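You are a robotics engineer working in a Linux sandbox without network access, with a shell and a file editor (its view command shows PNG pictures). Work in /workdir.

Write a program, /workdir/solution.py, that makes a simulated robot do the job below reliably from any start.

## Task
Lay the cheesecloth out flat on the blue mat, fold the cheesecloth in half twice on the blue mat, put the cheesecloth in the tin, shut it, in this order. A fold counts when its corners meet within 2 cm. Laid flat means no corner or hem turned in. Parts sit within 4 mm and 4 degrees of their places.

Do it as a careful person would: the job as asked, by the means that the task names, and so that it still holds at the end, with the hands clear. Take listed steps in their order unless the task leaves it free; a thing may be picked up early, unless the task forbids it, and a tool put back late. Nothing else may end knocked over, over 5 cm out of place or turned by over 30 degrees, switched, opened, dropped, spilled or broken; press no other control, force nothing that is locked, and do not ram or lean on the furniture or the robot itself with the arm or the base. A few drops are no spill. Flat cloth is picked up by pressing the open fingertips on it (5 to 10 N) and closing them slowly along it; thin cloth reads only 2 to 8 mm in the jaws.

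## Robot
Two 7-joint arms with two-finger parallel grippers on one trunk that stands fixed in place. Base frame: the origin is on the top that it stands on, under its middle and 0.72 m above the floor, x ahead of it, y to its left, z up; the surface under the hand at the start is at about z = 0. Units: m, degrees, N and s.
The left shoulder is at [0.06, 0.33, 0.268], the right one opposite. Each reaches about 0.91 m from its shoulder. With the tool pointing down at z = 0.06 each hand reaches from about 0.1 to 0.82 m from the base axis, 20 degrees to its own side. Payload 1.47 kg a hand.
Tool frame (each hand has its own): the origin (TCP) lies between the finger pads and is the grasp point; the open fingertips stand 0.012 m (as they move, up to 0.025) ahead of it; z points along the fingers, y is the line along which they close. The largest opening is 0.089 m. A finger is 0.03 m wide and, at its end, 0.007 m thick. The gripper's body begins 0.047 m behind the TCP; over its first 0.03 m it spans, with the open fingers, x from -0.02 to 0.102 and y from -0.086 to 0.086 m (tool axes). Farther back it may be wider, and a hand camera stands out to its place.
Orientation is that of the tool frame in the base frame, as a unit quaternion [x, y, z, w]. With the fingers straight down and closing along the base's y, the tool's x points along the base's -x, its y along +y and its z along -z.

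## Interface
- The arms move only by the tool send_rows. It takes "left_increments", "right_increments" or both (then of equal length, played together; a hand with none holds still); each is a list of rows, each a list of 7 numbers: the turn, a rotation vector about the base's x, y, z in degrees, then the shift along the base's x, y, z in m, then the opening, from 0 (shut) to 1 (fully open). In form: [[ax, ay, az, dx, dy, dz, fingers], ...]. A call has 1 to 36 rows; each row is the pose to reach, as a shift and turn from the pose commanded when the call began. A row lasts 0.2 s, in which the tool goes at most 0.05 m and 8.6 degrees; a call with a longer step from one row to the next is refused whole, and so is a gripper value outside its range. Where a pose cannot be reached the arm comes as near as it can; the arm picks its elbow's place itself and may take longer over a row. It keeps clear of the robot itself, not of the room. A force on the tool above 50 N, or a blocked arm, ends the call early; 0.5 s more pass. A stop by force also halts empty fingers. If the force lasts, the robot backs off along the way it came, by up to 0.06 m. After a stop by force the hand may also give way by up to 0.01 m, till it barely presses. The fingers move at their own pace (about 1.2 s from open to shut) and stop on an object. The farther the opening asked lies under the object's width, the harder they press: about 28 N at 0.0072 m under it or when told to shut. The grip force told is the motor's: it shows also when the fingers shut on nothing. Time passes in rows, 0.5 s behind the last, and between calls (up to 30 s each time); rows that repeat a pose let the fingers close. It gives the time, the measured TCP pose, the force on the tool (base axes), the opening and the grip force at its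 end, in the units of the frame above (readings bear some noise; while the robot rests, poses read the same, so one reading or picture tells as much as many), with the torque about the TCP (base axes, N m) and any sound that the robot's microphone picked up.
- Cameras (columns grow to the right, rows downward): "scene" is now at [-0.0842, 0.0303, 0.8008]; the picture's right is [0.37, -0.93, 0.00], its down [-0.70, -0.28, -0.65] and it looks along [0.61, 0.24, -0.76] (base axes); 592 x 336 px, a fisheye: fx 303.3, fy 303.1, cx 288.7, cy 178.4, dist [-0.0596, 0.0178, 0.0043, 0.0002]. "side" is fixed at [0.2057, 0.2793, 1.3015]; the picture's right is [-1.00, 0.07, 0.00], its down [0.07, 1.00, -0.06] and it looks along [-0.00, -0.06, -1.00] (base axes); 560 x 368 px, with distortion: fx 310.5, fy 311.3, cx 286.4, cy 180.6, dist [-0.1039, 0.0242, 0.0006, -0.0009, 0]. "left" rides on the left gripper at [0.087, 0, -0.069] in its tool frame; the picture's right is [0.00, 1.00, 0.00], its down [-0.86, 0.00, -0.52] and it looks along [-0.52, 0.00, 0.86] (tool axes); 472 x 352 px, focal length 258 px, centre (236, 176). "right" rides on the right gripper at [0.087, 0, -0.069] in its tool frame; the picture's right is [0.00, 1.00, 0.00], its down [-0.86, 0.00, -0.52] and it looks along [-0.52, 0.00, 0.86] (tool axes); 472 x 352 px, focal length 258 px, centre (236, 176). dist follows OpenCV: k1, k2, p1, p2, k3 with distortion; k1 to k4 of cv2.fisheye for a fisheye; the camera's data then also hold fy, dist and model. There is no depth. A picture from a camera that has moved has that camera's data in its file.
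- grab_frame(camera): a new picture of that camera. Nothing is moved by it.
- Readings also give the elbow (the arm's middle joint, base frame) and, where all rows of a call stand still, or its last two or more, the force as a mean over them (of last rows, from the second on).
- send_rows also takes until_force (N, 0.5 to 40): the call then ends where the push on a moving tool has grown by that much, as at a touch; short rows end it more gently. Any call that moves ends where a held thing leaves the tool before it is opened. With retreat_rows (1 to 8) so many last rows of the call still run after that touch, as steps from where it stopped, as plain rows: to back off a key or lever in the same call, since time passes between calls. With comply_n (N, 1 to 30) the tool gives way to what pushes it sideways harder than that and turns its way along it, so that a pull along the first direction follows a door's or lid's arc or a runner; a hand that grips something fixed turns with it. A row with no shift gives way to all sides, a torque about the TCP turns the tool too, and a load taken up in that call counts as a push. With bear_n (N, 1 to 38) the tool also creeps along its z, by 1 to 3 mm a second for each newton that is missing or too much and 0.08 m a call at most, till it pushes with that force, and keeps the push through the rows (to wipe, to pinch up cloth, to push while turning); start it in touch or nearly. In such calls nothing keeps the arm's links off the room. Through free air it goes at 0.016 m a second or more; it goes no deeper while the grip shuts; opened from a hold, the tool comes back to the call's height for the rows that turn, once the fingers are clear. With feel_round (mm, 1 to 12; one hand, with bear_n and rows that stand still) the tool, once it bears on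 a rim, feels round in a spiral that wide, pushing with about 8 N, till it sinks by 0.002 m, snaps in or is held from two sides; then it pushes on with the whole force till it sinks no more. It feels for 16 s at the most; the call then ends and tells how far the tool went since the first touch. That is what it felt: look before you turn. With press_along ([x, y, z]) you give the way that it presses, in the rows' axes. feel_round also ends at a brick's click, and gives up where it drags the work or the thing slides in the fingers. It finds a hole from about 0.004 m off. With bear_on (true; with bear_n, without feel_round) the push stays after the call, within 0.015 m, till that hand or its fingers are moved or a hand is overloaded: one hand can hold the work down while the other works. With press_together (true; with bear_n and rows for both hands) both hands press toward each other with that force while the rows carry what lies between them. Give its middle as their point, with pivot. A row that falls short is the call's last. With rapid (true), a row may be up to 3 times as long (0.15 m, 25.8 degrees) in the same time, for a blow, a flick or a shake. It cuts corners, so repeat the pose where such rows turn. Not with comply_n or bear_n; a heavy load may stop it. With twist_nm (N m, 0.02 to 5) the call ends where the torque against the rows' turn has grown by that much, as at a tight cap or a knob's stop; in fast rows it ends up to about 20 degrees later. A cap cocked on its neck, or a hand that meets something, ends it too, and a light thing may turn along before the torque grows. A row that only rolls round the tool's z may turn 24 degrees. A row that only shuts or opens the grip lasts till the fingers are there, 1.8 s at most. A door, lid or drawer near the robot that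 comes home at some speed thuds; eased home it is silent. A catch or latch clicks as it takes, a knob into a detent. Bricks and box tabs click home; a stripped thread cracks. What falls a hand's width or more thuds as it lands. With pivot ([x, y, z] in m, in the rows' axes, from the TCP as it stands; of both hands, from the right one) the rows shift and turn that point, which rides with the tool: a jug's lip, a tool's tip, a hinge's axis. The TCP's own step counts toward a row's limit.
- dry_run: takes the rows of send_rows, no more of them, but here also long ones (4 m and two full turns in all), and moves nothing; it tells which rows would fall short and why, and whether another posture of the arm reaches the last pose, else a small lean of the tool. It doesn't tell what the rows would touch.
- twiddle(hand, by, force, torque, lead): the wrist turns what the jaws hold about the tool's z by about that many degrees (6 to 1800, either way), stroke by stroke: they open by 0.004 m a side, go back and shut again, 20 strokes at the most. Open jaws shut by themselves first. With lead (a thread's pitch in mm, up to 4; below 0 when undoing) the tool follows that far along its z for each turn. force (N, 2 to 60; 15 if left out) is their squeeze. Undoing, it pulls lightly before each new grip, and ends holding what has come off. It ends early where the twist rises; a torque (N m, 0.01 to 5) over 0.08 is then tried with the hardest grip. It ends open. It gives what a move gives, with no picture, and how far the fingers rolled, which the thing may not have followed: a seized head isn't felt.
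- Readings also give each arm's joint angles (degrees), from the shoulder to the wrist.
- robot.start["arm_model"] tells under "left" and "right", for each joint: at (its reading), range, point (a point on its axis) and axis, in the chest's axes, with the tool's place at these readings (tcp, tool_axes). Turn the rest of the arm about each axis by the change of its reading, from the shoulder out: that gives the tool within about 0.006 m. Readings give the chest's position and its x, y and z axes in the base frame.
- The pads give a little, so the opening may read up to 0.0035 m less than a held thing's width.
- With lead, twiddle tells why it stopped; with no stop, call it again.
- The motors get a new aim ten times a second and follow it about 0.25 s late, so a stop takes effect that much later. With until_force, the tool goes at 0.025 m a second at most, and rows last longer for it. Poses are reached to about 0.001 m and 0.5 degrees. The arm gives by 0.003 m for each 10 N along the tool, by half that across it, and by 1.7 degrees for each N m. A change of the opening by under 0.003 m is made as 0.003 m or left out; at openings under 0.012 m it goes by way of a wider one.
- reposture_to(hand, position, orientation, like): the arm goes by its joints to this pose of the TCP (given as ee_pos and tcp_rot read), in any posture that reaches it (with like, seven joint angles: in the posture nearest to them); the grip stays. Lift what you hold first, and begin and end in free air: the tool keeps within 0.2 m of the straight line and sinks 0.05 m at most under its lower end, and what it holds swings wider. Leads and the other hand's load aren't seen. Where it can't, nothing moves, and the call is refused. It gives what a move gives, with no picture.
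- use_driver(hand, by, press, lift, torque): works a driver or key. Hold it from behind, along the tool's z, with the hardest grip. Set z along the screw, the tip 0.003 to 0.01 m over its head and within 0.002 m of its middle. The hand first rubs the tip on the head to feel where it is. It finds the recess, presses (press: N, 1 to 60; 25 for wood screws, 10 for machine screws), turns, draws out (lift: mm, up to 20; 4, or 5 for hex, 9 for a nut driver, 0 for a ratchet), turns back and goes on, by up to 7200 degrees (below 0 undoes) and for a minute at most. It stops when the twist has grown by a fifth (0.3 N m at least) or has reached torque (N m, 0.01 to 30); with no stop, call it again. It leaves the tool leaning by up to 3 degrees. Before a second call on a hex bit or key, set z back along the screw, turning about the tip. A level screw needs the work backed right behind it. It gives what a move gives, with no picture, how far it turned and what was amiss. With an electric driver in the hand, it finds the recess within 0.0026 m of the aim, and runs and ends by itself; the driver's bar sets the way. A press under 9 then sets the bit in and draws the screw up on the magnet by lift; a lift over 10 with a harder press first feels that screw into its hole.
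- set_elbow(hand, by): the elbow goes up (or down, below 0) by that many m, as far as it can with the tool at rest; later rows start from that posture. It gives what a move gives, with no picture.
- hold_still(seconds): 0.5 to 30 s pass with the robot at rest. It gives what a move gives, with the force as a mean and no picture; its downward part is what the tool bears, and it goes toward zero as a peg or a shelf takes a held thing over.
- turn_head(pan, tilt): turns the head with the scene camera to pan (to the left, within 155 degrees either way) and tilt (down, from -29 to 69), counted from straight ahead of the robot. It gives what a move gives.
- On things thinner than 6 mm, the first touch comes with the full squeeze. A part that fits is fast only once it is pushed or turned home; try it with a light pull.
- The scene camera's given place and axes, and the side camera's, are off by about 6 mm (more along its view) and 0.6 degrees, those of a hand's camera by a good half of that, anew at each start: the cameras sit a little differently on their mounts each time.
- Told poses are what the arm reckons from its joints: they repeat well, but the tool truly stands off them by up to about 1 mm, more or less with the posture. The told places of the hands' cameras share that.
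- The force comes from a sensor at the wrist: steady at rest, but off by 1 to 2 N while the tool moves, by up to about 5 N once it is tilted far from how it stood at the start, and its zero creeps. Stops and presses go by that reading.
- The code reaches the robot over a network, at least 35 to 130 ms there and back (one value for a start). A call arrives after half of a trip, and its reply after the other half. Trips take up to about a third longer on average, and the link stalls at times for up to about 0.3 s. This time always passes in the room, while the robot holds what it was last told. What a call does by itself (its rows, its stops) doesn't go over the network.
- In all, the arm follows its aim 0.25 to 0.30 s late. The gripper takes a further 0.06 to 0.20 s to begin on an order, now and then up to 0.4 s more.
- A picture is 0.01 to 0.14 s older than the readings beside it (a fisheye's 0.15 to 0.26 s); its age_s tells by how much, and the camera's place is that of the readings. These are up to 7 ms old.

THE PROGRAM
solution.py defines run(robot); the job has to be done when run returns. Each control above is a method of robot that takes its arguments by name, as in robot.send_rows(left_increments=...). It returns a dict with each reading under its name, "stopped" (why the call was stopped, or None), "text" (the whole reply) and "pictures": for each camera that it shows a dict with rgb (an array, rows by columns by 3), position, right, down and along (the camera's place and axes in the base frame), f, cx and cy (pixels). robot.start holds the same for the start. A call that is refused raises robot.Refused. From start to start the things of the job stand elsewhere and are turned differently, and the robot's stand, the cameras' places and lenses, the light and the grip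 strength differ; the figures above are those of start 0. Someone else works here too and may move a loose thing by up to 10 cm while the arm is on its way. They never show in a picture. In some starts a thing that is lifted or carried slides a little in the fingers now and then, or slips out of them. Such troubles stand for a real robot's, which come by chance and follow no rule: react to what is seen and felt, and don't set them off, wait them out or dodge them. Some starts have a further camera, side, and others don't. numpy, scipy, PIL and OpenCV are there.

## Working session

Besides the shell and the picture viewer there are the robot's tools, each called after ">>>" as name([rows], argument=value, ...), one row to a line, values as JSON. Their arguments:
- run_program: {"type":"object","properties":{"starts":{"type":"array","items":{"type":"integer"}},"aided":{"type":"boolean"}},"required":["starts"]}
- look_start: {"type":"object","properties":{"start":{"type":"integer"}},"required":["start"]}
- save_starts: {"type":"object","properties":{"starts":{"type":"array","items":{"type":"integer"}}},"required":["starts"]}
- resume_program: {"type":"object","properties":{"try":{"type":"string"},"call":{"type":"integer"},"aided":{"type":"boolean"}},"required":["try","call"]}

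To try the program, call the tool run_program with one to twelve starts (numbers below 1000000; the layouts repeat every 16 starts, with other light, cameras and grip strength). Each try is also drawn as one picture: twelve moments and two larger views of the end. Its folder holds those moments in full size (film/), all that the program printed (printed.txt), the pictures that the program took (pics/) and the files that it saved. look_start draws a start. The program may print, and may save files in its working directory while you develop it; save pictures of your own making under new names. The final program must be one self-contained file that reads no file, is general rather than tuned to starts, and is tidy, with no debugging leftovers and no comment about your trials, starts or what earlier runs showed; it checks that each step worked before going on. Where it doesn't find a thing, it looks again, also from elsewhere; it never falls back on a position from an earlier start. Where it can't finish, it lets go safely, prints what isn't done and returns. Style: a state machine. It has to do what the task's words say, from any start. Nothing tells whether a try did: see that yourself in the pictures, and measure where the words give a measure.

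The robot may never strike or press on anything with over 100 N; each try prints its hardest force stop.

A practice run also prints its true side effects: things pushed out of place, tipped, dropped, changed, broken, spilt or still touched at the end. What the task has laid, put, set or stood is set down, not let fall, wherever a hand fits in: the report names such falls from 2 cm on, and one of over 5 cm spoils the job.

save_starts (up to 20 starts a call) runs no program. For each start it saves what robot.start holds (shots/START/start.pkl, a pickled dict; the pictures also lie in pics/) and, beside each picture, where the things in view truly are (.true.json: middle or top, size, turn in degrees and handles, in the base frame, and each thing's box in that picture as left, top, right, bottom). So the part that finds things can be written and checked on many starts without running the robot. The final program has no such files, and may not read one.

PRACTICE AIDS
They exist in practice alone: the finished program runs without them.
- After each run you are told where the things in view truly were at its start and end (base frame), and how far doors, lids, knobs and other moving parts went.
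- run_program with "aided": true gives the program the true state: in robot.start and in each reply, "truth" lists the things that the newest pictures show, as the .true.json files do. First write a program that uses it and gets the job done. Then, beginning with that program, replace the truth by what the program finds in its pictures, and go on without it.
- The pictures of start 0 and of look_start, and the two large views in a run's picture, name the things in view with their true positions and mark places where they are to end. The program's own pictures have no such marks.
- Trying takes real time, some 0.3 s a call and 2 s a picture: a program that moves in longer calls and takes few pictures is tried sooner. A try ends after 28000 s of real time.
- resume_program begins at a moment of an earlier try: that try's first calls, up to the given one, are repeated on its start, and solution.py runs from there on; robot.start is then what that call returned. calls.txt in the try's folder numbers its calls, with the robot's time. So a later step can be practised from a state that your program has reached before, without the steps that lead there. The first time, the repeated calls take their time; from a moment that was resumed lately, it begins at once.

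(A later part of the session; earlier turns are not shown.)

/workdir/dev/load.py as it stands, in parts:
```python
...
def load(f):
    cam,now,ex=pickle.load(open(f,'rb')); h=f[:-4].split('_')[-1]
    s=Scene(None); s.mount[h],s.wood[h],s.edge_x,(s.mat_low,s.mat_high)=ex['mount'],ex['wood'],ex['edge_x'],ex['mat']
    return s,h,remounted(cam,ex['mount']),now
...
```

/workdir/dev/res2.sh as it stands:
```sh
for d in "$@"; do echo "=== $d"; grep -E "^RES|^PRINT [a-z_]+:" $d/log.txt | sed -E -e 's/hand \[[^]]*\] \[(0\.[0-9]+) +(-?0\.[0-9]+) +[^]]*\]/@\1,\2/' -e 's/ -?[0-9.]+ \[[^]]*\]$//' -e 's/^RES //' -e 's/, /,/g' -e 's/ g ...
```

```bash
cd /workdir; sh dev/res2.sh runs/053_* | grep -v "not where it was"; for s in 288 289 295; do echo "#### $s"; grep -vE "survey|calib|room" runs/053_start$s/log.txt | cut -c1-230 | tail -32; done
```

```text
=== runs/053_start288
strip @0.423,0.303 [[6,21,-3],[10,-271,-1],[4,-269,-3]] 2D 292 3D 292 g0.088
presmooth @0.422,0.393 [[1,22,-1],[-4,20,26],[7,-28,25]] 2D 50 3D 57 g0.088
smoothed @0.423,0.389 [[3,26,-3],[-2,30,10],[5,-19,29]] 2D 49 3D 55 g0.040
PRINT assess: the cloth does not lie as it should
=== runs/053_start289
PRINT assess: the cloth does not lie as it should
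=== runs/053_start290
strip @0.428,0.38 [[5,-1,2],[5,-296,3],[-1,-298,0]] 2D 298 3D 298 g0.088
presmooth @0.43,0.381 [[4,1,2],[6,3,13],[3,-10,17]] 2D 13 3D 20 g0.088
smoothed @0.432,0.383 [[4,1,2],[7,5,10],[6,-8,17]] 2D 13 3D 20 g0.040
held @0.407,0.643 [[9,9,13],[15,14,19],[6,10,29]] 2D 21 3D 31 g0.006
V 2
released @0.416,0.635 [[5,13,12],[7,25,10],[4,19,30]] 2D 26 3D 36 g0.070
press @0.425,0.65 [[-3,5,0],[-5,18,0],[-1,5,7]] 2D 19 3D 19 g 0.0 0.0884
spread @0.428,0.646 [[-2,6,0],[-3,19,0],[-3,7,8]] 2D 19 3D 19 g0.048
mid @0.438,0.656 [[-2,7,0],[-3,19,5],[-2,8,11]] 2D 19 3D 20 g0.039
stroke @0.435,0.653 [[-2,6,0],[-3,19,0],[-1,9,7]] 2D 19 3D 19 g0.036
final @0.435,0.653 [[-2,6,0],[-3,19,0],[-1,9,7]] 2D 19 3D 19 g0.036
=== runs/053_start291
strip @0.419,0.385 [[8,-7,0],[10,-299,7],[5,-299,0]] 2D 299 3D 299 g0.088
presmooth @0.423,0.394 [[12,-6,0],[11,-5,18],[2,-27,19]] 2D 27 3D 33 g0.088
smoothed @0.425,0.393 [[11,-5,0],[12,25,7],[-2,-5,15]] 2D 33 3D 34 g 0.04 0.0884
PRINT assess: the cloth does not lie as it should
=== runs/053_start292
strip @0.426,0.378 [[4,-1,1],[5,-298,2],[1,-298,0]] 2D 298 3D 298 g0.088
presmooth @0.433,0.372 [[6,-1,1],[0,6,17],[-1,-9,15]] 2D 15 3D 18 g0.088
smoothed @0.438,0.376 [[6,-1,1],[0,10,12],[0,-5,13]] 2D 15 3D 17 g0.040
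held @0.447,0.635 [[13,16,12],[16,19,16],[12,11,31]] 2D 25 3D 35 g0.004
V 1
released @0.445,0.638 [[17,11,9],[19,22,14],[21,9,23]] 2D 29 3D 32 g0.071
mid @0.468,0.66 [[3,7,1],[7,14,4],[11,-1,4]] 2D 16 3D 16 g0.038
stroke @0.465,0.657 [[2,6,0],[6,13,5],[10,-3,7]] 2D 16 3D 17 g0.036
spread @0.466,0.657 [[2,5,0],[6,13,4],[8,-4,8]] 2D 17 3D 18 g0.049
press @0.465,0.657 [[2,5,0],[7,14,5],[9,-4,8]] 2D 18 3D 18 g 0.0 0.0887
final @0.465,0.657 [[2,5,0],[7,14,5],[9,-4,8]] 2D 18 3D 18 g 0.0 0.0887
=== runs/053_start293
PRINT assess: the cloth does not lie as it should
=== runs/053_start294
strip @0.425,0.326 [[6,-2,0],[9,-297,5],[2,-298,0]] 2D 298 3D 298 g0.088
presmooth @0.429,0.328 [[6,-2,0],[8,3,16],[1,-11,14]] 2D 16 3D 18 g0.088
smoothed @0.433,0.33 [[5,-2,0],[8,10,9],[-1,-8,12]] 2D 20 3D 20 g0.041
held @0.458,0.598 [[2,2,11],[2,1,30],[-6,-9,20]] 2D 14 3D 30 g0.005
V 0
released @0.462,0.598 [[0,6,2],[-6,17,13],[-5,-1,16]] 2D 18 3D 22 g0.071
spread @0.469,0.584 [[2,11,0],[-4,24,5],[-1,4,8]] 2D 24 3D 25 g0.048
mid @0.479,0.594 [[2,12,0],[-4,26,5],[-1,13,6]] 2D 26 3D 27 g0.039
stroke @0.474,0.589 [[2,12,0],[-3,27,4],[-1,12,7]] 2D 27 3D 27 g0.037
press @0.473,0.588 [[2,13,0],[-3,28,4],[0,12,7]] 2D 28 3D 28 g 0.0 0.0884
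final @0.473,0.588 [[2,13,0],[-3,28,4],[0,12,7]] 2D 28 3D 28 g 0.0 0.0884
=== runs/053_start295
PRINT assess: the cloth does not lie as it should
=== runs/053_start297
strip @0.424,0.329 [[8,-3,1],[10,-299,1],[4,-297,0]] 2D 299 3D 299 g0.088
presmooth @0.417,0.382 [[8,0,0],[0,24,7],[11,-6,9]] 2D 32 3D 32 g0.088
smoothed @0.417,0.383 [[9,-1,0],[0,25,3],[10,-2,6]] 2D 29 3D 29 g0.040
held @0.408,0.389 [[0,-4,9],[6,7,30],[1,-6,17]] 2D 14 3D 31 g0.004
PRINT stow: a layer was missed
=== runs/053_start299
PRINT take_side_corner: the cloth has not opened out
=== runs/053_start301
strip @0.427,0.274 [[3,0,3],[6,-295,4],[0,-297,0]] 2D 297 3D 297 g0.088
presmooth @0.436,0.267 [[3,-1,2],[0,8,14],[-5,-7,13]] 2D 16 3D 16 g0.088
smoothed @0.44,0.27 [[4,-1,2],[0,10,13],[-2,-4,11]] 2D 14 3D 16 g0.041
held @0.41,0.541 [[4,11,9],[4,11,21],[-3,4,34]] 2D 12 3D 34 g0.003
V 1
released @0.409,0.55 [[2,5,1],[-2,15,11],[-1,4,21]] 2D 15 3D 21 g0.070
mid @0.418,0.567 [[2,5,1],[-7,12,11],[-2,4,10]] 2D 14 3D 18 g0.037
stroke @0.415,0.565 [[1,4,1],[-4,13,12],[-2,2,14]] 2D 14 3D 18 g0.036
spread @0.412,0.568 [[1,4,1],[-4,14,9],[-3,0,13]] 2D 15 3D 17 g0.048
press @0.411,0.568 [[2,4,1],[-3,14,8],[-3,-1,12]] 2D 15 3D 16 g 0.0 0.0888
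final @0.411,0.568 [[2,4,1],[-3,14,8],[-3,-1,12]] 2D 15 3D 16 g 0.0 0.0888
PRINT take_lid: the handle was missed
final @0.411,0.568 [[2,4,1],[-3,14,8],[-3,-1,12]] 2D 15 3D 16 g0.088
=== runs/053_start302
strip @0.424,0.273 [[7,-2,2],[7,-296,7],[-2,-298,0]] 2D 298 3D 298 g0.088
presmooth @0.431,0.266 [[7,-2,1],[2,8,10],[-3,-12,15]] 2D 21 3D 21 g0.088
smoothed @0.439,0.271 [[7,-1,1],[2,9,8],[-3,-9,12]] 2D 19 3D 19 g0.040
held @0.452,0.542 [[6,5,1],[13,13,15],[4,-1,19]] 2D 18 3D 24 g0.004
V 2
released @0.462,0.55 [[1,3,0],[5,12,14],[6,-12,14]] 2D 24 3D 24 g0.071
press @0.462,0.555 [[0,5,1],[6,10,6],[10,-15,5]] 2D 25 3D 25 g 0.0 0.0888
spread @0.463,0.553 [[0,7,1],[6,11,6],[17,-18,6]] 2D 31 3D 31 g0.048
mid @0.473,0.561 [[-1,7,1],[6,11,3],[16,-16,3]] 2D 29 3D 29 g0.038
stroke @0.467,0.557 [[0,8,0],[7,13,7],[17,-14,7]] 2D 29 3D 29 g0.037
final @0.467,0.557 [[0,8,0],[7,13,7],[17,-14,7]] 2D 29 3D 29 g0.037
PRINT shut: stopped in row 7 (left hand): the held thing left the tool; the commanded pose is now the measured one
final @0.467,0.557 [[0,8,0],[7,13,7],[17,-14,7]] 2D 29 3D 29 g0.088
PRINT shut: stopped in row 4 (left hand): the held thing left the tool; the commanded pose is now the measured one
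final @0.467,0.557 [[0,8,0],[7,13,7],[17,-14,7]] 2D 29 3D 29 g0.088
#### 288
102.7 == lay (stage 0; call 46)
     span 0.214
120.4 == assess (stage 1; call 53)
124.7 pic 12 assess own [[0.201, 0.323, 0.009], [0.492, 0.325, 0.004], [0.495, 0.031, 0.004], [0.199, 0.029, 0.005]] open 0.99 top 0.009
     B([0.3478 0.1746] yaw 179.8 0.3006 x 0.3001 top 0.0000) fill 0.977 sight 1.00 sides [0.292 0.296 0.294 0.292]
     crease 0.000 blunt 0.007
124.7 == fold_once (stage 1; call 56)
     pinch {'left': 0.0029, 'right': 0.0029}
     span 0.282
155.6 == assess (stage 2; call 69)
164.8 pic 13 assess own [[0.423, 0.303, 0.007], [0.429, 0.324, 0.004], [0.433, 0.032, 0.006], [0.427, 0.034, 0.004]] open 0.49 top 0.019
     B([0.357  0.1795] yaw 89.6 0.3060 x 0.1582 top 0.0000) fill 0.957 sight 1.00 sides [0.147 0.304 0.152 0.29 ]
     crease 0.000 blunt 0.014
RES strip hand [0.406 0.175 0.246] [0.423 0.303 0.007] [[6, 21, -3], [10, -271, -1], [4, -269, -3]] 2D 292 3D 292 g 0.0889 0.0889 -0.4 [0.01, 0.04, 0.0]
164.8 == fold_twice (stage 2; call 74)
171.0 pic 14 fold_twice own [[0.423, 0.303, 0.007], [0.429, 0.324, 0.004], [0.433, 0.032, 0.006], [0.427, 0.034, 0.004]] open 0.49 top 0.019
     B([0.3508 0.1615] yaw 89.3 0.2610 x 0.1689 top 0.0000) fill 0.704 sight 0.51 sides [0.184 0.259 0.162 0.177]
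     scoop 0.0044 left [0.4208 0.0826 0.0044]
     scoop 0.0039 right [0.3061 0.0837 0.0075]
177.5 pic 15 fold_twice own [[0.426, 0.298, 0.007], [0.434, 0.319, 0.004], [0.433, 0.126, 0.073], [0.427, 0.128, 0.066]] open 0.35 top 0.095
179.6 pic 16 fold_twice own [[0.426, 0.298, 0.007], [0.434, 0.319, 0.004], [0.429, 0.224, 0.086], [0.422, 0.223, 0.079]] open 0.27 top 0.106
     B([0.3525 0.2461] yaw 90.0 0.1740 x 0.1650 top 0.0000) fill 0.710 sight 0.69 sides [0.16  0.174 0.118 0.154]
188.6 == flatten (stage 3; call 89)
194.6 pic 17 flatten own [[0.422, 0.393, 0.004], [0.423, 0.415, 0.003], [0.418, 0.413, 0.03], [0.429, 0.365, 0.029]] open 0.26 top 0.032
     B([0.3694 0.3299] yaw 108.6 0.1628 x 0.1622 top 0.0000) fill 0.932 sight 1.00 sides [0.151 0.141 0.151 0.154]
RES presmooth hand [0.38  0.251 0.186] [0.422 0.393 0.004] [[1, 22, -1], [-4, 20, 26], [7, -28, 25]] 2D 50 3D 57 g 0.0884 0.0889 -0.2 [0.13, 0.03, 0.01]
RES smoothed hand [0.401 0.405 0.089] [0.423 0.389 0.004] [[3, 26, -3], [-2, 30, 10], [5, -19, 29]] 2D 49 3D 55 g 0.0408 0.0889 0.4 [0.05, 0.04, 0.0]
207.7 == assess (stage 3; call 99)
209.3 pic 18 assess own [[0.423, 0.389, 0.004], [0.426, 0.415, 0.001], [0.421, 0.419, 0.014], [0.428, 0.37, 0.033]] open 0.27 top 0.033
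     B([0.3687 0.3296] yaw 15.5 0.1630 x 0.1597 top 0.0000) fill 0.936 sight 1.00 sides [0.152 0.143 0.149 0.15 ]
PRINT assess: the cloth does not lie as it should
PRINT ['assess'] 669
#### 289
     B([0.2686 0.2944] yaw 0.7 0.3004 x 0.2987 top 0.0000) fill 0.943 sight 0.92 sides [0.293 0.292 0.29  0.284]
     crease 0.000 blunt 0.015
128.3 == mend (stage 1; call 60)
151.3 == assess (stage 1; call 69)
156.6 pic 14 assess own [[0.121, 0.429, 0.004], [0.415, 0.433, 0.004], [0.416, 0.168, 0.004], [0.131, 0.137, 0.004]] open 0.93 top 0.019
     B([0.2694 0.2883] yaw 1.9 0.3011 x 0.2927 top 0.0000) fill 0.931 sight 0.92 sides [0.292 0.289 0.283 0.279]
157.6 pic 15 assess own [[0.121, 0.429, 0.004], [0.415, 0.433, 0.004], [0.416, 0.168, 0.004], [0.131, 0.137, 0.004]] open 0.93 top 0.019
     B([0.2692 0.2873] yaw 1.4 0.3008 x 0.2928 top 0.0000) fill 0.933 sight 0.92 sides [0.293 0.289 0.283 0.281]
     crease 0.000 blunt 0.012
157.6 == mend (stage 1; call 74)
179.9 == assess (stage 1; call 83)
184.6 pic 16 assess own [[0.121, 0.406, 0.004], [0.414, 0.409, 0.004], [0.416, 0.155, 0.004], [0.126, 0.113, 0.004]] open 0.94 top 0.018
     B([0.2671 0.2618] yaw 0.5 0.3003 x 0.2944 top 0.0000) fill 0.938 sight 0.91 sides [0.294 0.289 0.289 0.272]
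185.5 pic 17 assess own [[0.121, 0.406, 0.004], [0.414, 0.409, 0.004], [0.416, 0.155, 0.004], [0.126, 0.113, 0.004]] open 0.94 top 0.018
     B([0.2668 0.2618] yaw 0.3 0.3002 x 0.2949 top 0.0000) fill 0.935 sight 0.91 sides [0.293 0.29  0.289 0.271]
     crease 0.000 blunt 0.021
185.5 == mend (stage 1; call 88)
209.3 == assess (stage 1; call 97)
214.5 pic 18 assess own [[0.124, 0.406, 0.004], [0.42, 0.401, 0.004], [0.416, 0.134, 0.004], [0.126, 0.112, 0.004]] open 0.95 top 0.018
     B([0.269  0.2586] yaw 0.0 0.3020 x 0.2940 top 0.0000) fill 0.946 sight 0.92 sides [0.292 0.29  0.289 0.284]
215.4 pic 19 assess own [[0.124, 0.406, 0.004], [0.42, 0.401, 0.004], [0.416, 0.134, 0.004], [0.126, 0.112, 0.004]] open 0.95 top 0.018
     B([0.269  0.2591] yaw 0.0 0.3020 x 0.2930 top 0.0000) fill 0.948 sight 0.92 sides [0.294 0.29  0.289 0.283]
     crease 0.000 blunt 0.008
215.4 == mend (stage 1; call 102)
233.4 == assess (stage 1; call 109)
236.2 pic 20 assess own [[0.128, 0.424, 0.004], [0.417, 0.421, 0.004], [0.417, 0.156, 0.004], [0.123, 0.13, 0.004]] open 0.96 top 0.019
     B([0.2693 0.2758] yaw 179.4 0.3001 x 0.2955 top 0.0000) fill 0.948 sight 0.93 sides [0.287 0.291 0.293 0.28 ]
237.9 pic 21 assess own [[0.128, 0.424, 0.004], [0.417, 0.421, 0.004], [0.417, 0.156, 0.004], [0.123, 0.13, 0.004]] open 0.96 top 0.019
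     B([0.2675 0.2776] yaw 0.0 0.3010 x 0.2940 top 0.0000) fill 0.952 sight 0.93 sides [0.287 0.291 0.291 0.28 ]
     crease 0.000 blunt 0.011
PRINT assess: the cloth does not lie as it should
PRINT ['assess'] 871
#### 295
     C([ 0.2284 -0.1012] ang 92 out 120 run 49,30 sc 0.46)
39.0 == take_heap (stage 0; call 23)
     pinch {'right': 0.0029}
53.7 == draw_out (stage 0; call 28)
62.1 == take_trailing_corner (stage 0; call 30)
65.9 pic 11 take_trailing_corner own [[0.327, -0.052, 0.001], [0.245, 0.115, 0.004], [0.415, 0.0, 0.001], [0.342, -0.241, 0.01]] open 0.55 top 0.039
     B([ 0.32   -0.0569] yaw 155.8 0.2786 x 0.2617 top 0.0000) fill 0.574 sight 0.77 sides [0.239 0.258 0.12  0.249]
     C([0.244  0.1169] ang 88 out 117 run 42,243 sc 0.53)
     C([0.4621 0.0112] ang 119 out 22 run 75,123 sc 0.07)
     pinch {'left': 0.0024}
     span 0.360
79.7 == halve (stage 0; call 38)
89.9 == take_side_corner (stage 0; call 42)
92.0 pic 12 take_side_corner own [[0.277, -0.033, 0.007], [0.444, 0.203, 0.004], [0.345, 0.024, 0.001], [0.461, -0.178, 0.001]] open 0.58 top 0.025
     B([ 0.4316 -0.0385] yaw 139.9 0.2802 x 0.1932 top 0.0000) fill 0.704 sight 0.57 sides [0.155 0.192 0.249 0.206]
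     C([ 0.2772 -0.0331] ang 89 out -169 run 243,206 sc 1.00)
     C([ 0.4668 -0.1934] ang 75 out -114 run 39,22 sc 0.32)
     pinch {'left': 0.0024}
101.2 == lay (stage 0; call 48)
     span 0.212
117.0 == assess (stage 1; call 55)
124.1 pic 13 assess own [[0.144, 0.367, 0.006], [0.437, 0.38, 0.004], [0.447, 0.086, 0.005], [0.152, 0.075, 0.004]] open 1.0 top 0.009
     B([0.2955 0.2267] yaw 1.9 0.3017 x 0.3016 top 0.0000) fill 0.970 sight 1.00 sides [0.292 0.292 0.292 0.294]
     crease 0.000 blunt 0.007
124.1 == fold_once (stage 1; call 60)
     pinch {'left': 0.0024, 'right': 0.0029}
     span 0.267
159.6 == assess (stage 2; call 72)
166.8 pic 14 assess own [[0.423, 0.387, 0.004], [0.43, 0.382, 0.004], [0.433, 0.087, 0.006], [0.429, 0.088, 0.004]] open 0.5 top 0.019
     B([0.3559 0.2337] yaw 90.2 0.3040 x 0.1568 top 0.0000) fill 0.791 sight 1.00 sides [0.155 0.302 0.119 0.267]
PRINT assess: the cloth does not lie as it should
PRINT ['assess'] 545
```

```bash
cd /workdir; cat > dev/pv.py <<'E'
import sys,glob,pickle,cv2,numpy as np
from PIL import Image
ims=[]
for a in sys.argv[3:]:
    r,s,ns=a.split(':')
    for n in ns.split(','):
        f=glob.glob(f'/workdir/runs/{r}_start{s}/p{int(n):03d}_*.pkl')[0]
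        im=pickle.load(open(f,'rb'))[0]['rgb'].copy(); sc=float(sys.argv[2])
        im=cv2.resize(im,None,fx=sc,fy=sc,interpolation=cv2.INTER_AREA if sc<1 else cv2.INTER_CUBIC)
        cv2.putText(im,f'{s} {f.split("/")[-1][1:-4]}',(2,14),0,0.5,(255,0,0),1); ims.append(im)
n=int(sys.argv[1]); ims+=[np.zeros_like(ims[0])]*(-len(ims)%n)
Image.fromarray(np.vstack([np.hstack(ims[i:i+n]) for i in range(0,len(ims),n)])).save('/workdir/pics/m.png')
E
for s in 291 293 297 299; do echo "#### $s"; grep -vE "survey|calib|room" runs/053_start$s/log.txt | cut -c1-200 | awk '/== take_heap/{f=1} f' | grep -v "C(\[" | head -62; done
```

```text
#### 291
38.1 == take_heap (stage 0; call 23)
     pinch {'right': 0.0029}
54.9 == draw_out (stage 0; call 28)
63.0 == take_trailing_corner (stage 0; call 30)
66.1 pic 11 take_trailing_corner own [[0.397, -0.049, 0.001], [0.232, 0.097, 0.01], [0.446, 0.026, 0.003], [0.342, -0.242, 0.012]] open 0.46 top 0.04
     B([ 0.2951 -0.0596] yaw 71.8 0.2587 x 0.2556 top 0.0000) fill 0.524 sight 0.78 sides [0.227 0.251 0.111 0.256]
     pinch {'left': 0.0029}
     span 0.331
90.7 == draw_out (stage 0; call 42)
98.2 == take_trailing_corner (stage 0; call 44)
101.3 pic 12 take_trailing_corner own [[0.355, -0.019, 0.001], [0.275, 0.105, 0.014], [0.431, -0.022, 0.01], [0.342, -0.241, 0.011]] open 0.43 top 0.038
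     B([ 0.3591 -0.0549] yaw 110.0 0.3692 x 0.1740 top 0.0000) fill 0.513 sight 0.75 sides [0.054 0.354 0.012 0.356]
     pinch {'left': 0.002}
     span 0.401
121.6 == halve (stage 0; call 53)
131.4 == take_side_corner (stage 0; call 57)
136.1 pic 13 take_side_corner own [[0.282, -0.043, 0.001], [0.467, 0.173, 0.002], [0.328, -0.017, 0.001], [0.471, -0.209, 0.001]] open 0.53 top 0.026
     B([0.4332 0.0146] yaw 51.0 0.2929 x 0.1634 top 0.0000) fill 0.767 sight 0.57 sides [0.036 0.282 0.147 0.307]
     pinch {'left': 0.0029}
150.3 == lay (stage 0; call 65)
     span 0.213
168.5 == assess (stage 1; call 72)
174.3 pic 14 assess own [[0.144, 0.372, 0.004], [0.436, 0.378, 0.004], [0.442, 0.088, 0.01], [0.152, 0.078, 0.004]] open 0.99 top 0.011
     B([0.2959 0.2303] yaw 1.8 0.2987 x 0.2979 top 0.0000) fill 0.977 sight 1.00 sides [0.291 0.291 0.288 0.29 ]
     crease 0.000 blunt 0.008
174.3 == fold_once (stage 1; call 76)
     pinch {'left': 0.0029, 'right': 0.0029}
     span 0.264
208.7 == assess (stage 2; call 88)
215.8 pic 15 assess own [[0.419, 0.385, 0.004], [0.427, 0.378, 0.004], [0.429, 0.086, 0.011], [0.424, 0.086, 0.004]] open 0.51 top 0.029
     B([0.3563 0.2338] yaw 90.2 0.3080 x 0.1596 top 0.0000) fill 0.953 sight 1.00 sides [0.151 0.306 0.149 0.293]
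     crease 0.000 blunt 0.013
RES strip hand [0.405 0.225 0.246] [0.419 0.385 0.004] [[8, -7, 0], [10, -299, 7], [5, -299, 0]] 2D 299 3D 299 g 0.0887 0.0884 0.2 [-0.07, 0.06, -0.01]
215.8 == fold_twice (stage 2; call 93)
222.9 pic 16 fold_twice own [[0.419, 0.385, 0.004], [0.427, 0.378, 0.004], [0.429, 0.086, 0.011], [0.424, 0.086, 0.004]] open 0.51 top 0.029
     B([0.3501 0.2104] yaw 89.2 0.2560 x 0.1698 top 0.0000) fill 0.701 sight 0.50 sides [0.181 0.254 0.161 0.176]
     scoop 0.004 left [0.4186 0.1366 0.0047]
     scoop 0.0036 right [0.3079 0.1375 0.0079]
230.7 pic 17 fold_twice own [[0.426, 0.381, 0.004], [0.434, 0.374, 0.004], [0.428, 0.178, 0.075], [0.422, 0.18, 0.066]] open 0.36 top 0.092
232.9 pic 18 fold_twice own [[0.426, 0.381, 0.004], [0.434, 0.374, 0.004], [0.429, 0.287, 0.087], [0.422, 0.285, 0.078]] open 0.26 top 0.103
     B([0.353  0.3051] yaw 179.1 0.1686 x 0.1626 top 0.0000) fill 0.701 sight 0.68 sides [0.163 0.165 0.117 0.14 ]
242.1 == flatten (stage 3; call 108)
247.9 pic 19 flatten own [[0.423, 0.394, 0.004], [0.435, 0.388, 0.004], [0.434, 0.389, 0.022], [0.425, 0.367, 0.023]] open 0.24 top 0.039
     B([0.3611 0.3287] yaw 178.9 0.1603 x 0.1572 top 0.0000) fill 0.919 sight 1.00 sides [0.142 0.148 0.154 0.145]
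RES presmooth hand [0.38  0.31  0.186] [0.423 0.394 0.004] [[12, -6, 0], [11, -5, 18], [2, -27, 19]] 2D 27 3D 33 g 0.0887 0.0884 -0.3 [-0.06, 0.16, -0.01]
RES smoothed hand [0.41  0.387 0.09 ] [0.425 0.393 0.004] [[11, -5, 0], [12, 25, 7], [-2, -5, 15]] 2D 33 3D 34 g 0.04 0.0884 0.0 [-0.03, 0.06, 0.0]
261.2 == assess (stage 3; call 118)
263.2 pic 20 assess own [[0.425, 0.393, 0.004], [0.436, 0.388, 0.004], [0.437, 0.418, 0.011], [0.423, 0.388, 0.019]] open 0.28 top 0.022
     B([0.3625 0.3366] yaw 90.0 0.1680 x 0.1590 top 0.0000) fill 0.943 sight 1.00 sides [0.139 0.151 0.153 0.158]
     crease 0.070 blunt 0.014
     crease 0.056 blunt 0.014
PRINT assess: the cloth does not lie as it should
PRINT ['assess'] 845
#### 293
37.2 == take_heap (stage 0; call 23)
     pinch {'right': 0.0029}
53.1 == draw_out (stage 0; call 28)
61.2 == take_trailing_corner (stage 0; call 30)
64.2 pic 11 take_trailing_corner own [[0.439, -0.062, 0.001], [0.282, 0.105, 0.004], [0.465, -0.03, 0.001], [0.371, -0.242, 0.011]] open 0.39 top 0.046
     B([ 0.3642 -0.0141] yaw 111.1 0.2829 x 0.1751 top 0.0000) fill 0.592 sight 0.83 sides [0.049 0.242 0.095 0.283]
     pinch {'left': 0.0032}
     span 0.336
88.5 == draw_out (stage 0; call 42)
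96.0 == take_trailing_corner (stage 0; call 44)
98.9 pic 12 take_trailing_corner own [[0.4, -0.026, 0.001], [0.307, 0.123, 0.004], [0.393, 0.024, 0.003], [0.371, -0.242, 0.011]] open 0.39 top 0.038
     B([ 0.3854 -0.0328] yaw 107.2 0.3452 x 0.1541 top 0.0000) fill 0.557 sight 0.80 sides [0.054 0.32  0.005 0.342]
     pinch {'left': 0.0032}
     span 0.328
122.5 == draw_out (stage 0; call 56)
130.0 == take_trailing_corner (stage 0; call 58)
133.0 pic 13 take_trailing_corner own [[0.397, -0.053, 0.001], [0.32, 0.115, 0.004], [0.432, 0.018, 0.001], [0.372, -0.244, 0.011]] open 0.44 top 0.038
     B([ 0.3807 -0.0356] yaw 103.1 0.3241 x 0.1791 top 0.0000) fill 0.567 sight 0.80 sides [0.061 0.241 0.09  0.322]
     pinch {'left': 0.0036}
     span 0.328
154.7 == draw_out (stage 0; call 69)
161.7 == take_trailing_corner (stage 0; call 71)
164.8 pic 14 take_trailing_corner own [[0.448, 0.158, 0.004], [0.388, 0.363, 0.006], [0.391, 0.293, 0.004], [0.398, 0.046, 0.004]] open 0.46 top 0.045
     B([0.3866 0.1997] yaw 88.5 0.3030 x 0.1581 top 0.0000) fill 0.764 sight 0.82 sides [0.133 0.257 0.102 0.275]
     pinch {'right': 0.0029}
     span 0.331
192.4 == draw_out (stage 0; call 83)
200.7 == take_trailing_corner (stage 0; call 85)
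203.6 pic 15 take_trailing_corner own [[0.462, -0.028, 0.001], [0.306, 0.118, 0.004], [0.379, 0.018, 0.006], [0.375, -0.239, 0.01]] open 0.41 top 0.039
     B([ 0.3678 -0.014 ] yaw 109.1 0.2912 x 0.1664 top 0.0000) fill 0.632 sight 0.84 sides [0.073 0.232 0.09  0.289]
     pinch {'left': 0.0023}
     span 0.324
223.2 == draw_out (stage 0; call 97)
230.7 == take_trailing_corner (stage 0; call 99)
233.6 pic 16 take_trailing_corner own [[0.437, -0.055, 0.001], [0.321, 0.121, 0.004], [0.406, -0.002, 0.003], [0.374, -0.238, 0.01]] open 0.39 top 0.039
     B([ 0.3601 -0.0102] yaw 108.6 0.2755 x 0.1480 top 0.0000) fill 0.704 sight 0.84 sides [0.084 0.225 0.088 0.273]
     pinch {'left': 0.0023}
     span 0.359
245.8 == halve (stage 0; call 107)
255.3 == take_side_corner (stage 0; call 111)
257.3 pic 17 take_side_corner own [[0.381, 0.017, 0.012], [0.515, 0.103, 0.007], [0.394, 0.029, 0.005], [0.51, -0.174, 0.001]] open 0.41 top 0.047
     B([ 0.4999 -0.0466] yaw 122.9 0.2709 x 0.1300 top 0.0000) fill 0.690 sight 0.55 sides [0.106 0.245 0.029 0.28 ]
     pinch {'left': 0.0032}
270.0 == lay (stage 0; call 117)
     span 0.213
287.4 == assess (stage 1; call 124)
291.4 pic 18 assess own [[0.195, 0.369, 0.008], [0.436, 0.342, 0.041], [0.212, 0.351, 0.004], [0.214, 0.08, 0.004]] open 0.51 top 0.041
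     B([0.3259 0.2296] yaw 91.2 0.2927 x 0.2665 top 0.0000) fill 0.558 sight 1.00 sides [0.239 0.289 0.033 0.338]
PRINT assess: the cloth does not lie as it should
PRINT ['assess'] 1006
#### 297
36.2 == take_heap (stage 0; call 21)
     pinch {'right': 0.0029}
52.8 == draw_out (stage 0; call 26)
61.0 == take_trailing_corner (stage 0; call 28)
64.9 pic 10 take_trailing_corner own [[0.425, -0.08, 0.001], [0.254, 0.052, 0.019], [0.45, -0.039, 0.001], [0.372, -0.292, 0.011]] open 0.49 top 0.04
     B([ 0.3948 -0.0997] yaw 110.3 0.3792 x 0.2045 top 0.0000) fill 0.500 sight 0.76 sides [0.17  0.378 0.013 0.29 ]
     pinch {'left': 0.0029}
     span 0.349
81.8 == halve (stage 0; call 36)
90.9 == take_side_corner (stage 0; call 40)
92.9 pic 11 take_side_corner own [[0.322, -0.06, 0.005], [0.479, 0.166, 0.004], [0.379, 0.0, 0.004], [0.509, -0.204, 0.001]] open 0.54 top 0.031
     B([ 0.4838 -0.0681] yaw 140.9 0.2678 x 0.1924 top 0.0000) fill 0.722 sight 0.58 sides [0.144 0.19  0.252 0.203]
     pinch {'left': 0.0023}
105.7 == lay (stage 0; call 46)
     span 0.213
123.6 == assess (stage 1; call 53)
130.1 pic 12 assess own [[0.198, 0.322, 0.005], [0.494, 0.328, 0.006], [0.497, 0.033, 0.004], [0.201, 0.029, 0.004]] open 1.0 top 0.009
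     B([0.3487 0.1786] yaw 0.9 0.3016 x 0.2965 top 0.0000) fill 0.978 sight 1.00 sides [0.293 0.292 0.293 0.293]
     crease 0.004 blunt 0.006
130.1 == fold_once (stage 1; call 57)
     pinch {'left': 0.0029, 'right': 0.0032}
     span 0.282
163.3 == assess (stage 2; call 70)
170.6 pic 13 assess own [[0.424, 0.329, 0.004], [0.432, 0.326, 0.005], [0.434, 0.03, 0.005], [0.428, 0.032, 0.004]] open 0.5 top 0.02
     B([0.3588 0.1777] yaw 89.8 0.3040 x 0.1587 top 0.0000) fill 0.965 sight 1.00 sides [0.15  0.303 0.153 0.296]
     crease 0.000 blunt 0.008
RES strip hand [0.405 0.175 0.246] [0.424 0.329 0.004] [[8, -3, 1], [10, -299, 1], [4, -297, 0]] 2D 299 3D 299 g 0.0887 0.0887 0.2 [-0.14, 0.01, -0.01]
170.6 == fold_twice (stage 2; call 75)
176.9 pic 14 fold_twice own [[0.424, 0.329, 0.004], [0.432, 0.326, 0.005], [0.434, 0.03, 0.005], [0.428, 0.032, 0.004]] open 0.5 top 0.02
     B([0.3518 0.1616] yaw 89.7 0.2640 x 0.1707 top 0.0000) fill 0.698 sight 0.50 sides [0.186 0.263 0.163 0.18 ]
     scoop 0.0049 left [0.4201 0.0816 0.0043]
     scoop 0.0041 right [0.309  0.0829 0.0075]
183.4 pic 15 fold_twice own [[0.427, 0.325, 0.004], [0.435, 0.322, 0.005], [0.431, 0.124, 0.075], [0.427, 0.126, 0.066]] open 0.35 top 0.091
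185.5 pic 16 fold_twice own [[0.427, 0.325, 0.004], [0.435, 0.322, 0.005], [0.43, 0.23, 0.087], [0.425, 0.228, 0.079]] open 0.24 top 0.102
     B([0.353 0.251] yaw 0.0 0.1680 x 0.1560 top 0.0000) fill 0.696 sight 0.68 sides [0.164 0.164 0.112 0.132]
196.0 == flatten (stage 3; call 90)
202.0 pic 17 flatten own [[0.417, 0.382, 0.004], [0.425, 0.382, 0.004], [0.417, 0.406, 0.011], [0.428, 0.376, 0.013]] open 0.28 top 0.025
     B([0.3662 0.3133] yaw 104.0 0.1688 x 0.1586 top 0.0000) fill 0.941 sight 1.00 sides [0.142 0.153 0.153 0.157]
RES presmooth hand [0.382 0.254 0.186] [0.417 0.382 0.004] [[8, 0, 0], [0, 24, 7], [11, -6, 9]] 2D 32 3D 32 g 0.0887 0.0887 0.5 [-0.02, 0.01, -0.03]
RES smoothed hand [0.402 0.387 0.089] [0.417 0.383 0.004] [[9, -1, 0], [0, 25, 3], [10, -2, 6]] 2D 29 3D 29 g 0.0409 0.0887 0.3 [-0.03, 0.02, -0.02]
214.7 == assess (stage 3; call 100)
216.3 pic 18 assess own [[0.417, 0.383, 0.004], [0.426, 0.382, 0.004], [0.417, 0.408, 0.007], [0.427, 0.381, 0.01]] open 0.28 top 0.025
     B([0.3662 0.3113] yaw 104.5 0.1661 x 0.1579 top 0.0000) fill 0.954 sight 1.00 sides [0.143 0.153 0.151 0.158]
     crease 0.000 blunt 0.011
     crease 0.000 blunt 0.011
216.3 == stow (stage 3; call 102)
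219.2 pic 19 stow own [[0.417, 0.383, 0.004], [0.426, 0.382, 0.004], [0.417, 0.408, 0.007], [0.427, 0.381, 0.01]] open 0.28 top 0.025
     tin (B([0.4025 0.54  ] yaw 180.0 0.2170 x 0.2160 top 0.0000), B([0.4025 0.54  ] yaw 0.1 0.2166 x 0.2166 top 0.0000))
222.6 pic 20 stow own [[0.417, 0.383, 0.004], [0.426, 0.382, 0.004], [0.417, 0.408, 0.007], [0.427, 0.381, 0.01]] open 0.28 top 0.025
     B([0.3638 0.3008] yaw 102.8 0.1830 x 0.1670 top 0.0000) fill 0.841 sight 0.70 sides [0.162 0.13  0.114 0.185]
238.2 pic 21 stow own [[0.407, 0.385, 0.005], [0.385, 0.349, 0.057], [0.392, 0.36, 0.079], [0.387, 0.348, 0.066]] open 0.24 top 0.08
RES held hand [0.411 0.388 0.01 ] [0.408 0.389 0.004] [[0, -4, 9], [6, 7, 30], [1, -6, 17]] 2D 14 3D 31 g 0.0049 0.0887 0.6 [-0.09, 0.04, -0.01]
PRINT stow: a layer was missed
243.9 == recover (stage 3; call 113)
245.2 == assess (stage 3; call 114)
248.1 pic 22 assess own [[0.407, 0.39, 0.004], [0.412, 0.391, 0.005], [0.413, 0.398, 0.035], [0.424, 0.387, 0.013]] open 0.27 top 0.035
     B([0.3637 0.3136] yaw 109.2 0.1658 x 0.1609 top 0.0000) fill 0.923 sight 1.00 sides [0.129 0.155 0.143 0.158]
     crease 0.006 blunt 0.017
     crease 0.004 blunt 0.017
248.1 == stow (stage 3; call 117)
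250.9 pic 23 stow own [[0.407, 0.39, 0.004], [0.412, 0.391, 0.005], [0.413, 0.398, 0.035], [0.424, 0.387, 0.013]] open 0.27 top 0.035
     tin (B([0.403 0.54 ] yaw 0.0 0.2160 x 0.2160 top 0.0000), B([0.4027 0.5398] yaw 0.1 0.2165 x 0.2165 top 0.0000))
#### 299
36.0 == take_heap (stage 0; call 21)
     pinch {'right': 0.0025}
50.4 == draw_out (stage 0; call 25)
59.8 == take_trailing_corner (stage 0; call 27)
63.6 pic 10 take_trailing_corner own [[0.369, 0.065, 0.004], [0.437, -0.003, 0.001], [0.38, -0.229, 0.002], [0.429, -0.084, 0.001]] open 0.48 top 0.033
     B([ 0.3894 -0.1065] yaw 99.6 0.3454 x 0.1739 top 0.0000) fill 0.604 sight 0.76 sides [0.092 0.328 0.061 0.305]
77.2 note ['stopped in row 1 (left hand): the held thing left the tool; the commanded pose is now the measured one']
     pinch {'left': 0.0}
81.6 pic 11 take_trailing_corner own [[0.364, 0.025, 0.004], [0.469, -0.038, 0.001], [0.379, -0.273, 0.002], [0.431, -0.126, 0.001]] open 0.48 top 0.032
     B([ 0.3876 -0.1079] yaw 99.8 0.2699 x 0.1832 top 0.0000) fill 0.755 sight 0.84 sides [0.184 0.243 0.117 0.187]
     pinch {'left': 0.0029}
     span 0.375
107.1 == draw_out (stage 0; call 48)
114.1 == take_trailing_corner (stage 0; call 50)
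116.4 pic 12 take_trailing_corner own [[0.385, 0.333, 0.011], [0.422, 0.084, 0.01], [0.433, -0.049, 0.004], [0.454, 0.098, 0.004]] open 0.4 top 0.037
     B([0.3926 0.1244] yaw 83.4 0.3313 x 0.1522 top 0.0000) fill 0.642 sight 0.91 sides [0.07  0.246 0.157 0.327]
     pinch {'right': 0.0047}
     span 0.380
130.1 == halve (stage 0; call 58)
139.5 == take_side_corner (stage 0; call 62)
141.5 pic 13 take_side_corner own [[0.513, 0.169, 0.004], [0.48, -0.078, 0.001], [0.509, -0.213, 0.001], [0.428, -0.059, 0.012]] open 0.33 top 0.025
     B([ 0.4825 -0.0943] yaw 92.0 0.2652 x 0.1220 top 0.0000) fill 0.613 sight 0.55 sides [0.006 0.264 0.033 0.261]
PRINT take_side_corner: the cloth has not opened out
PRINT ['take_side_corner'] 724
```

```bash
cd /workdir; python3 dev/pv.py 4 0.8 053:288:12,13,16,17 053:295:13,14 053:291:14,15,19,20 053:297:13,16,17,22 053:289:12,21
```

```text
(no output)
```

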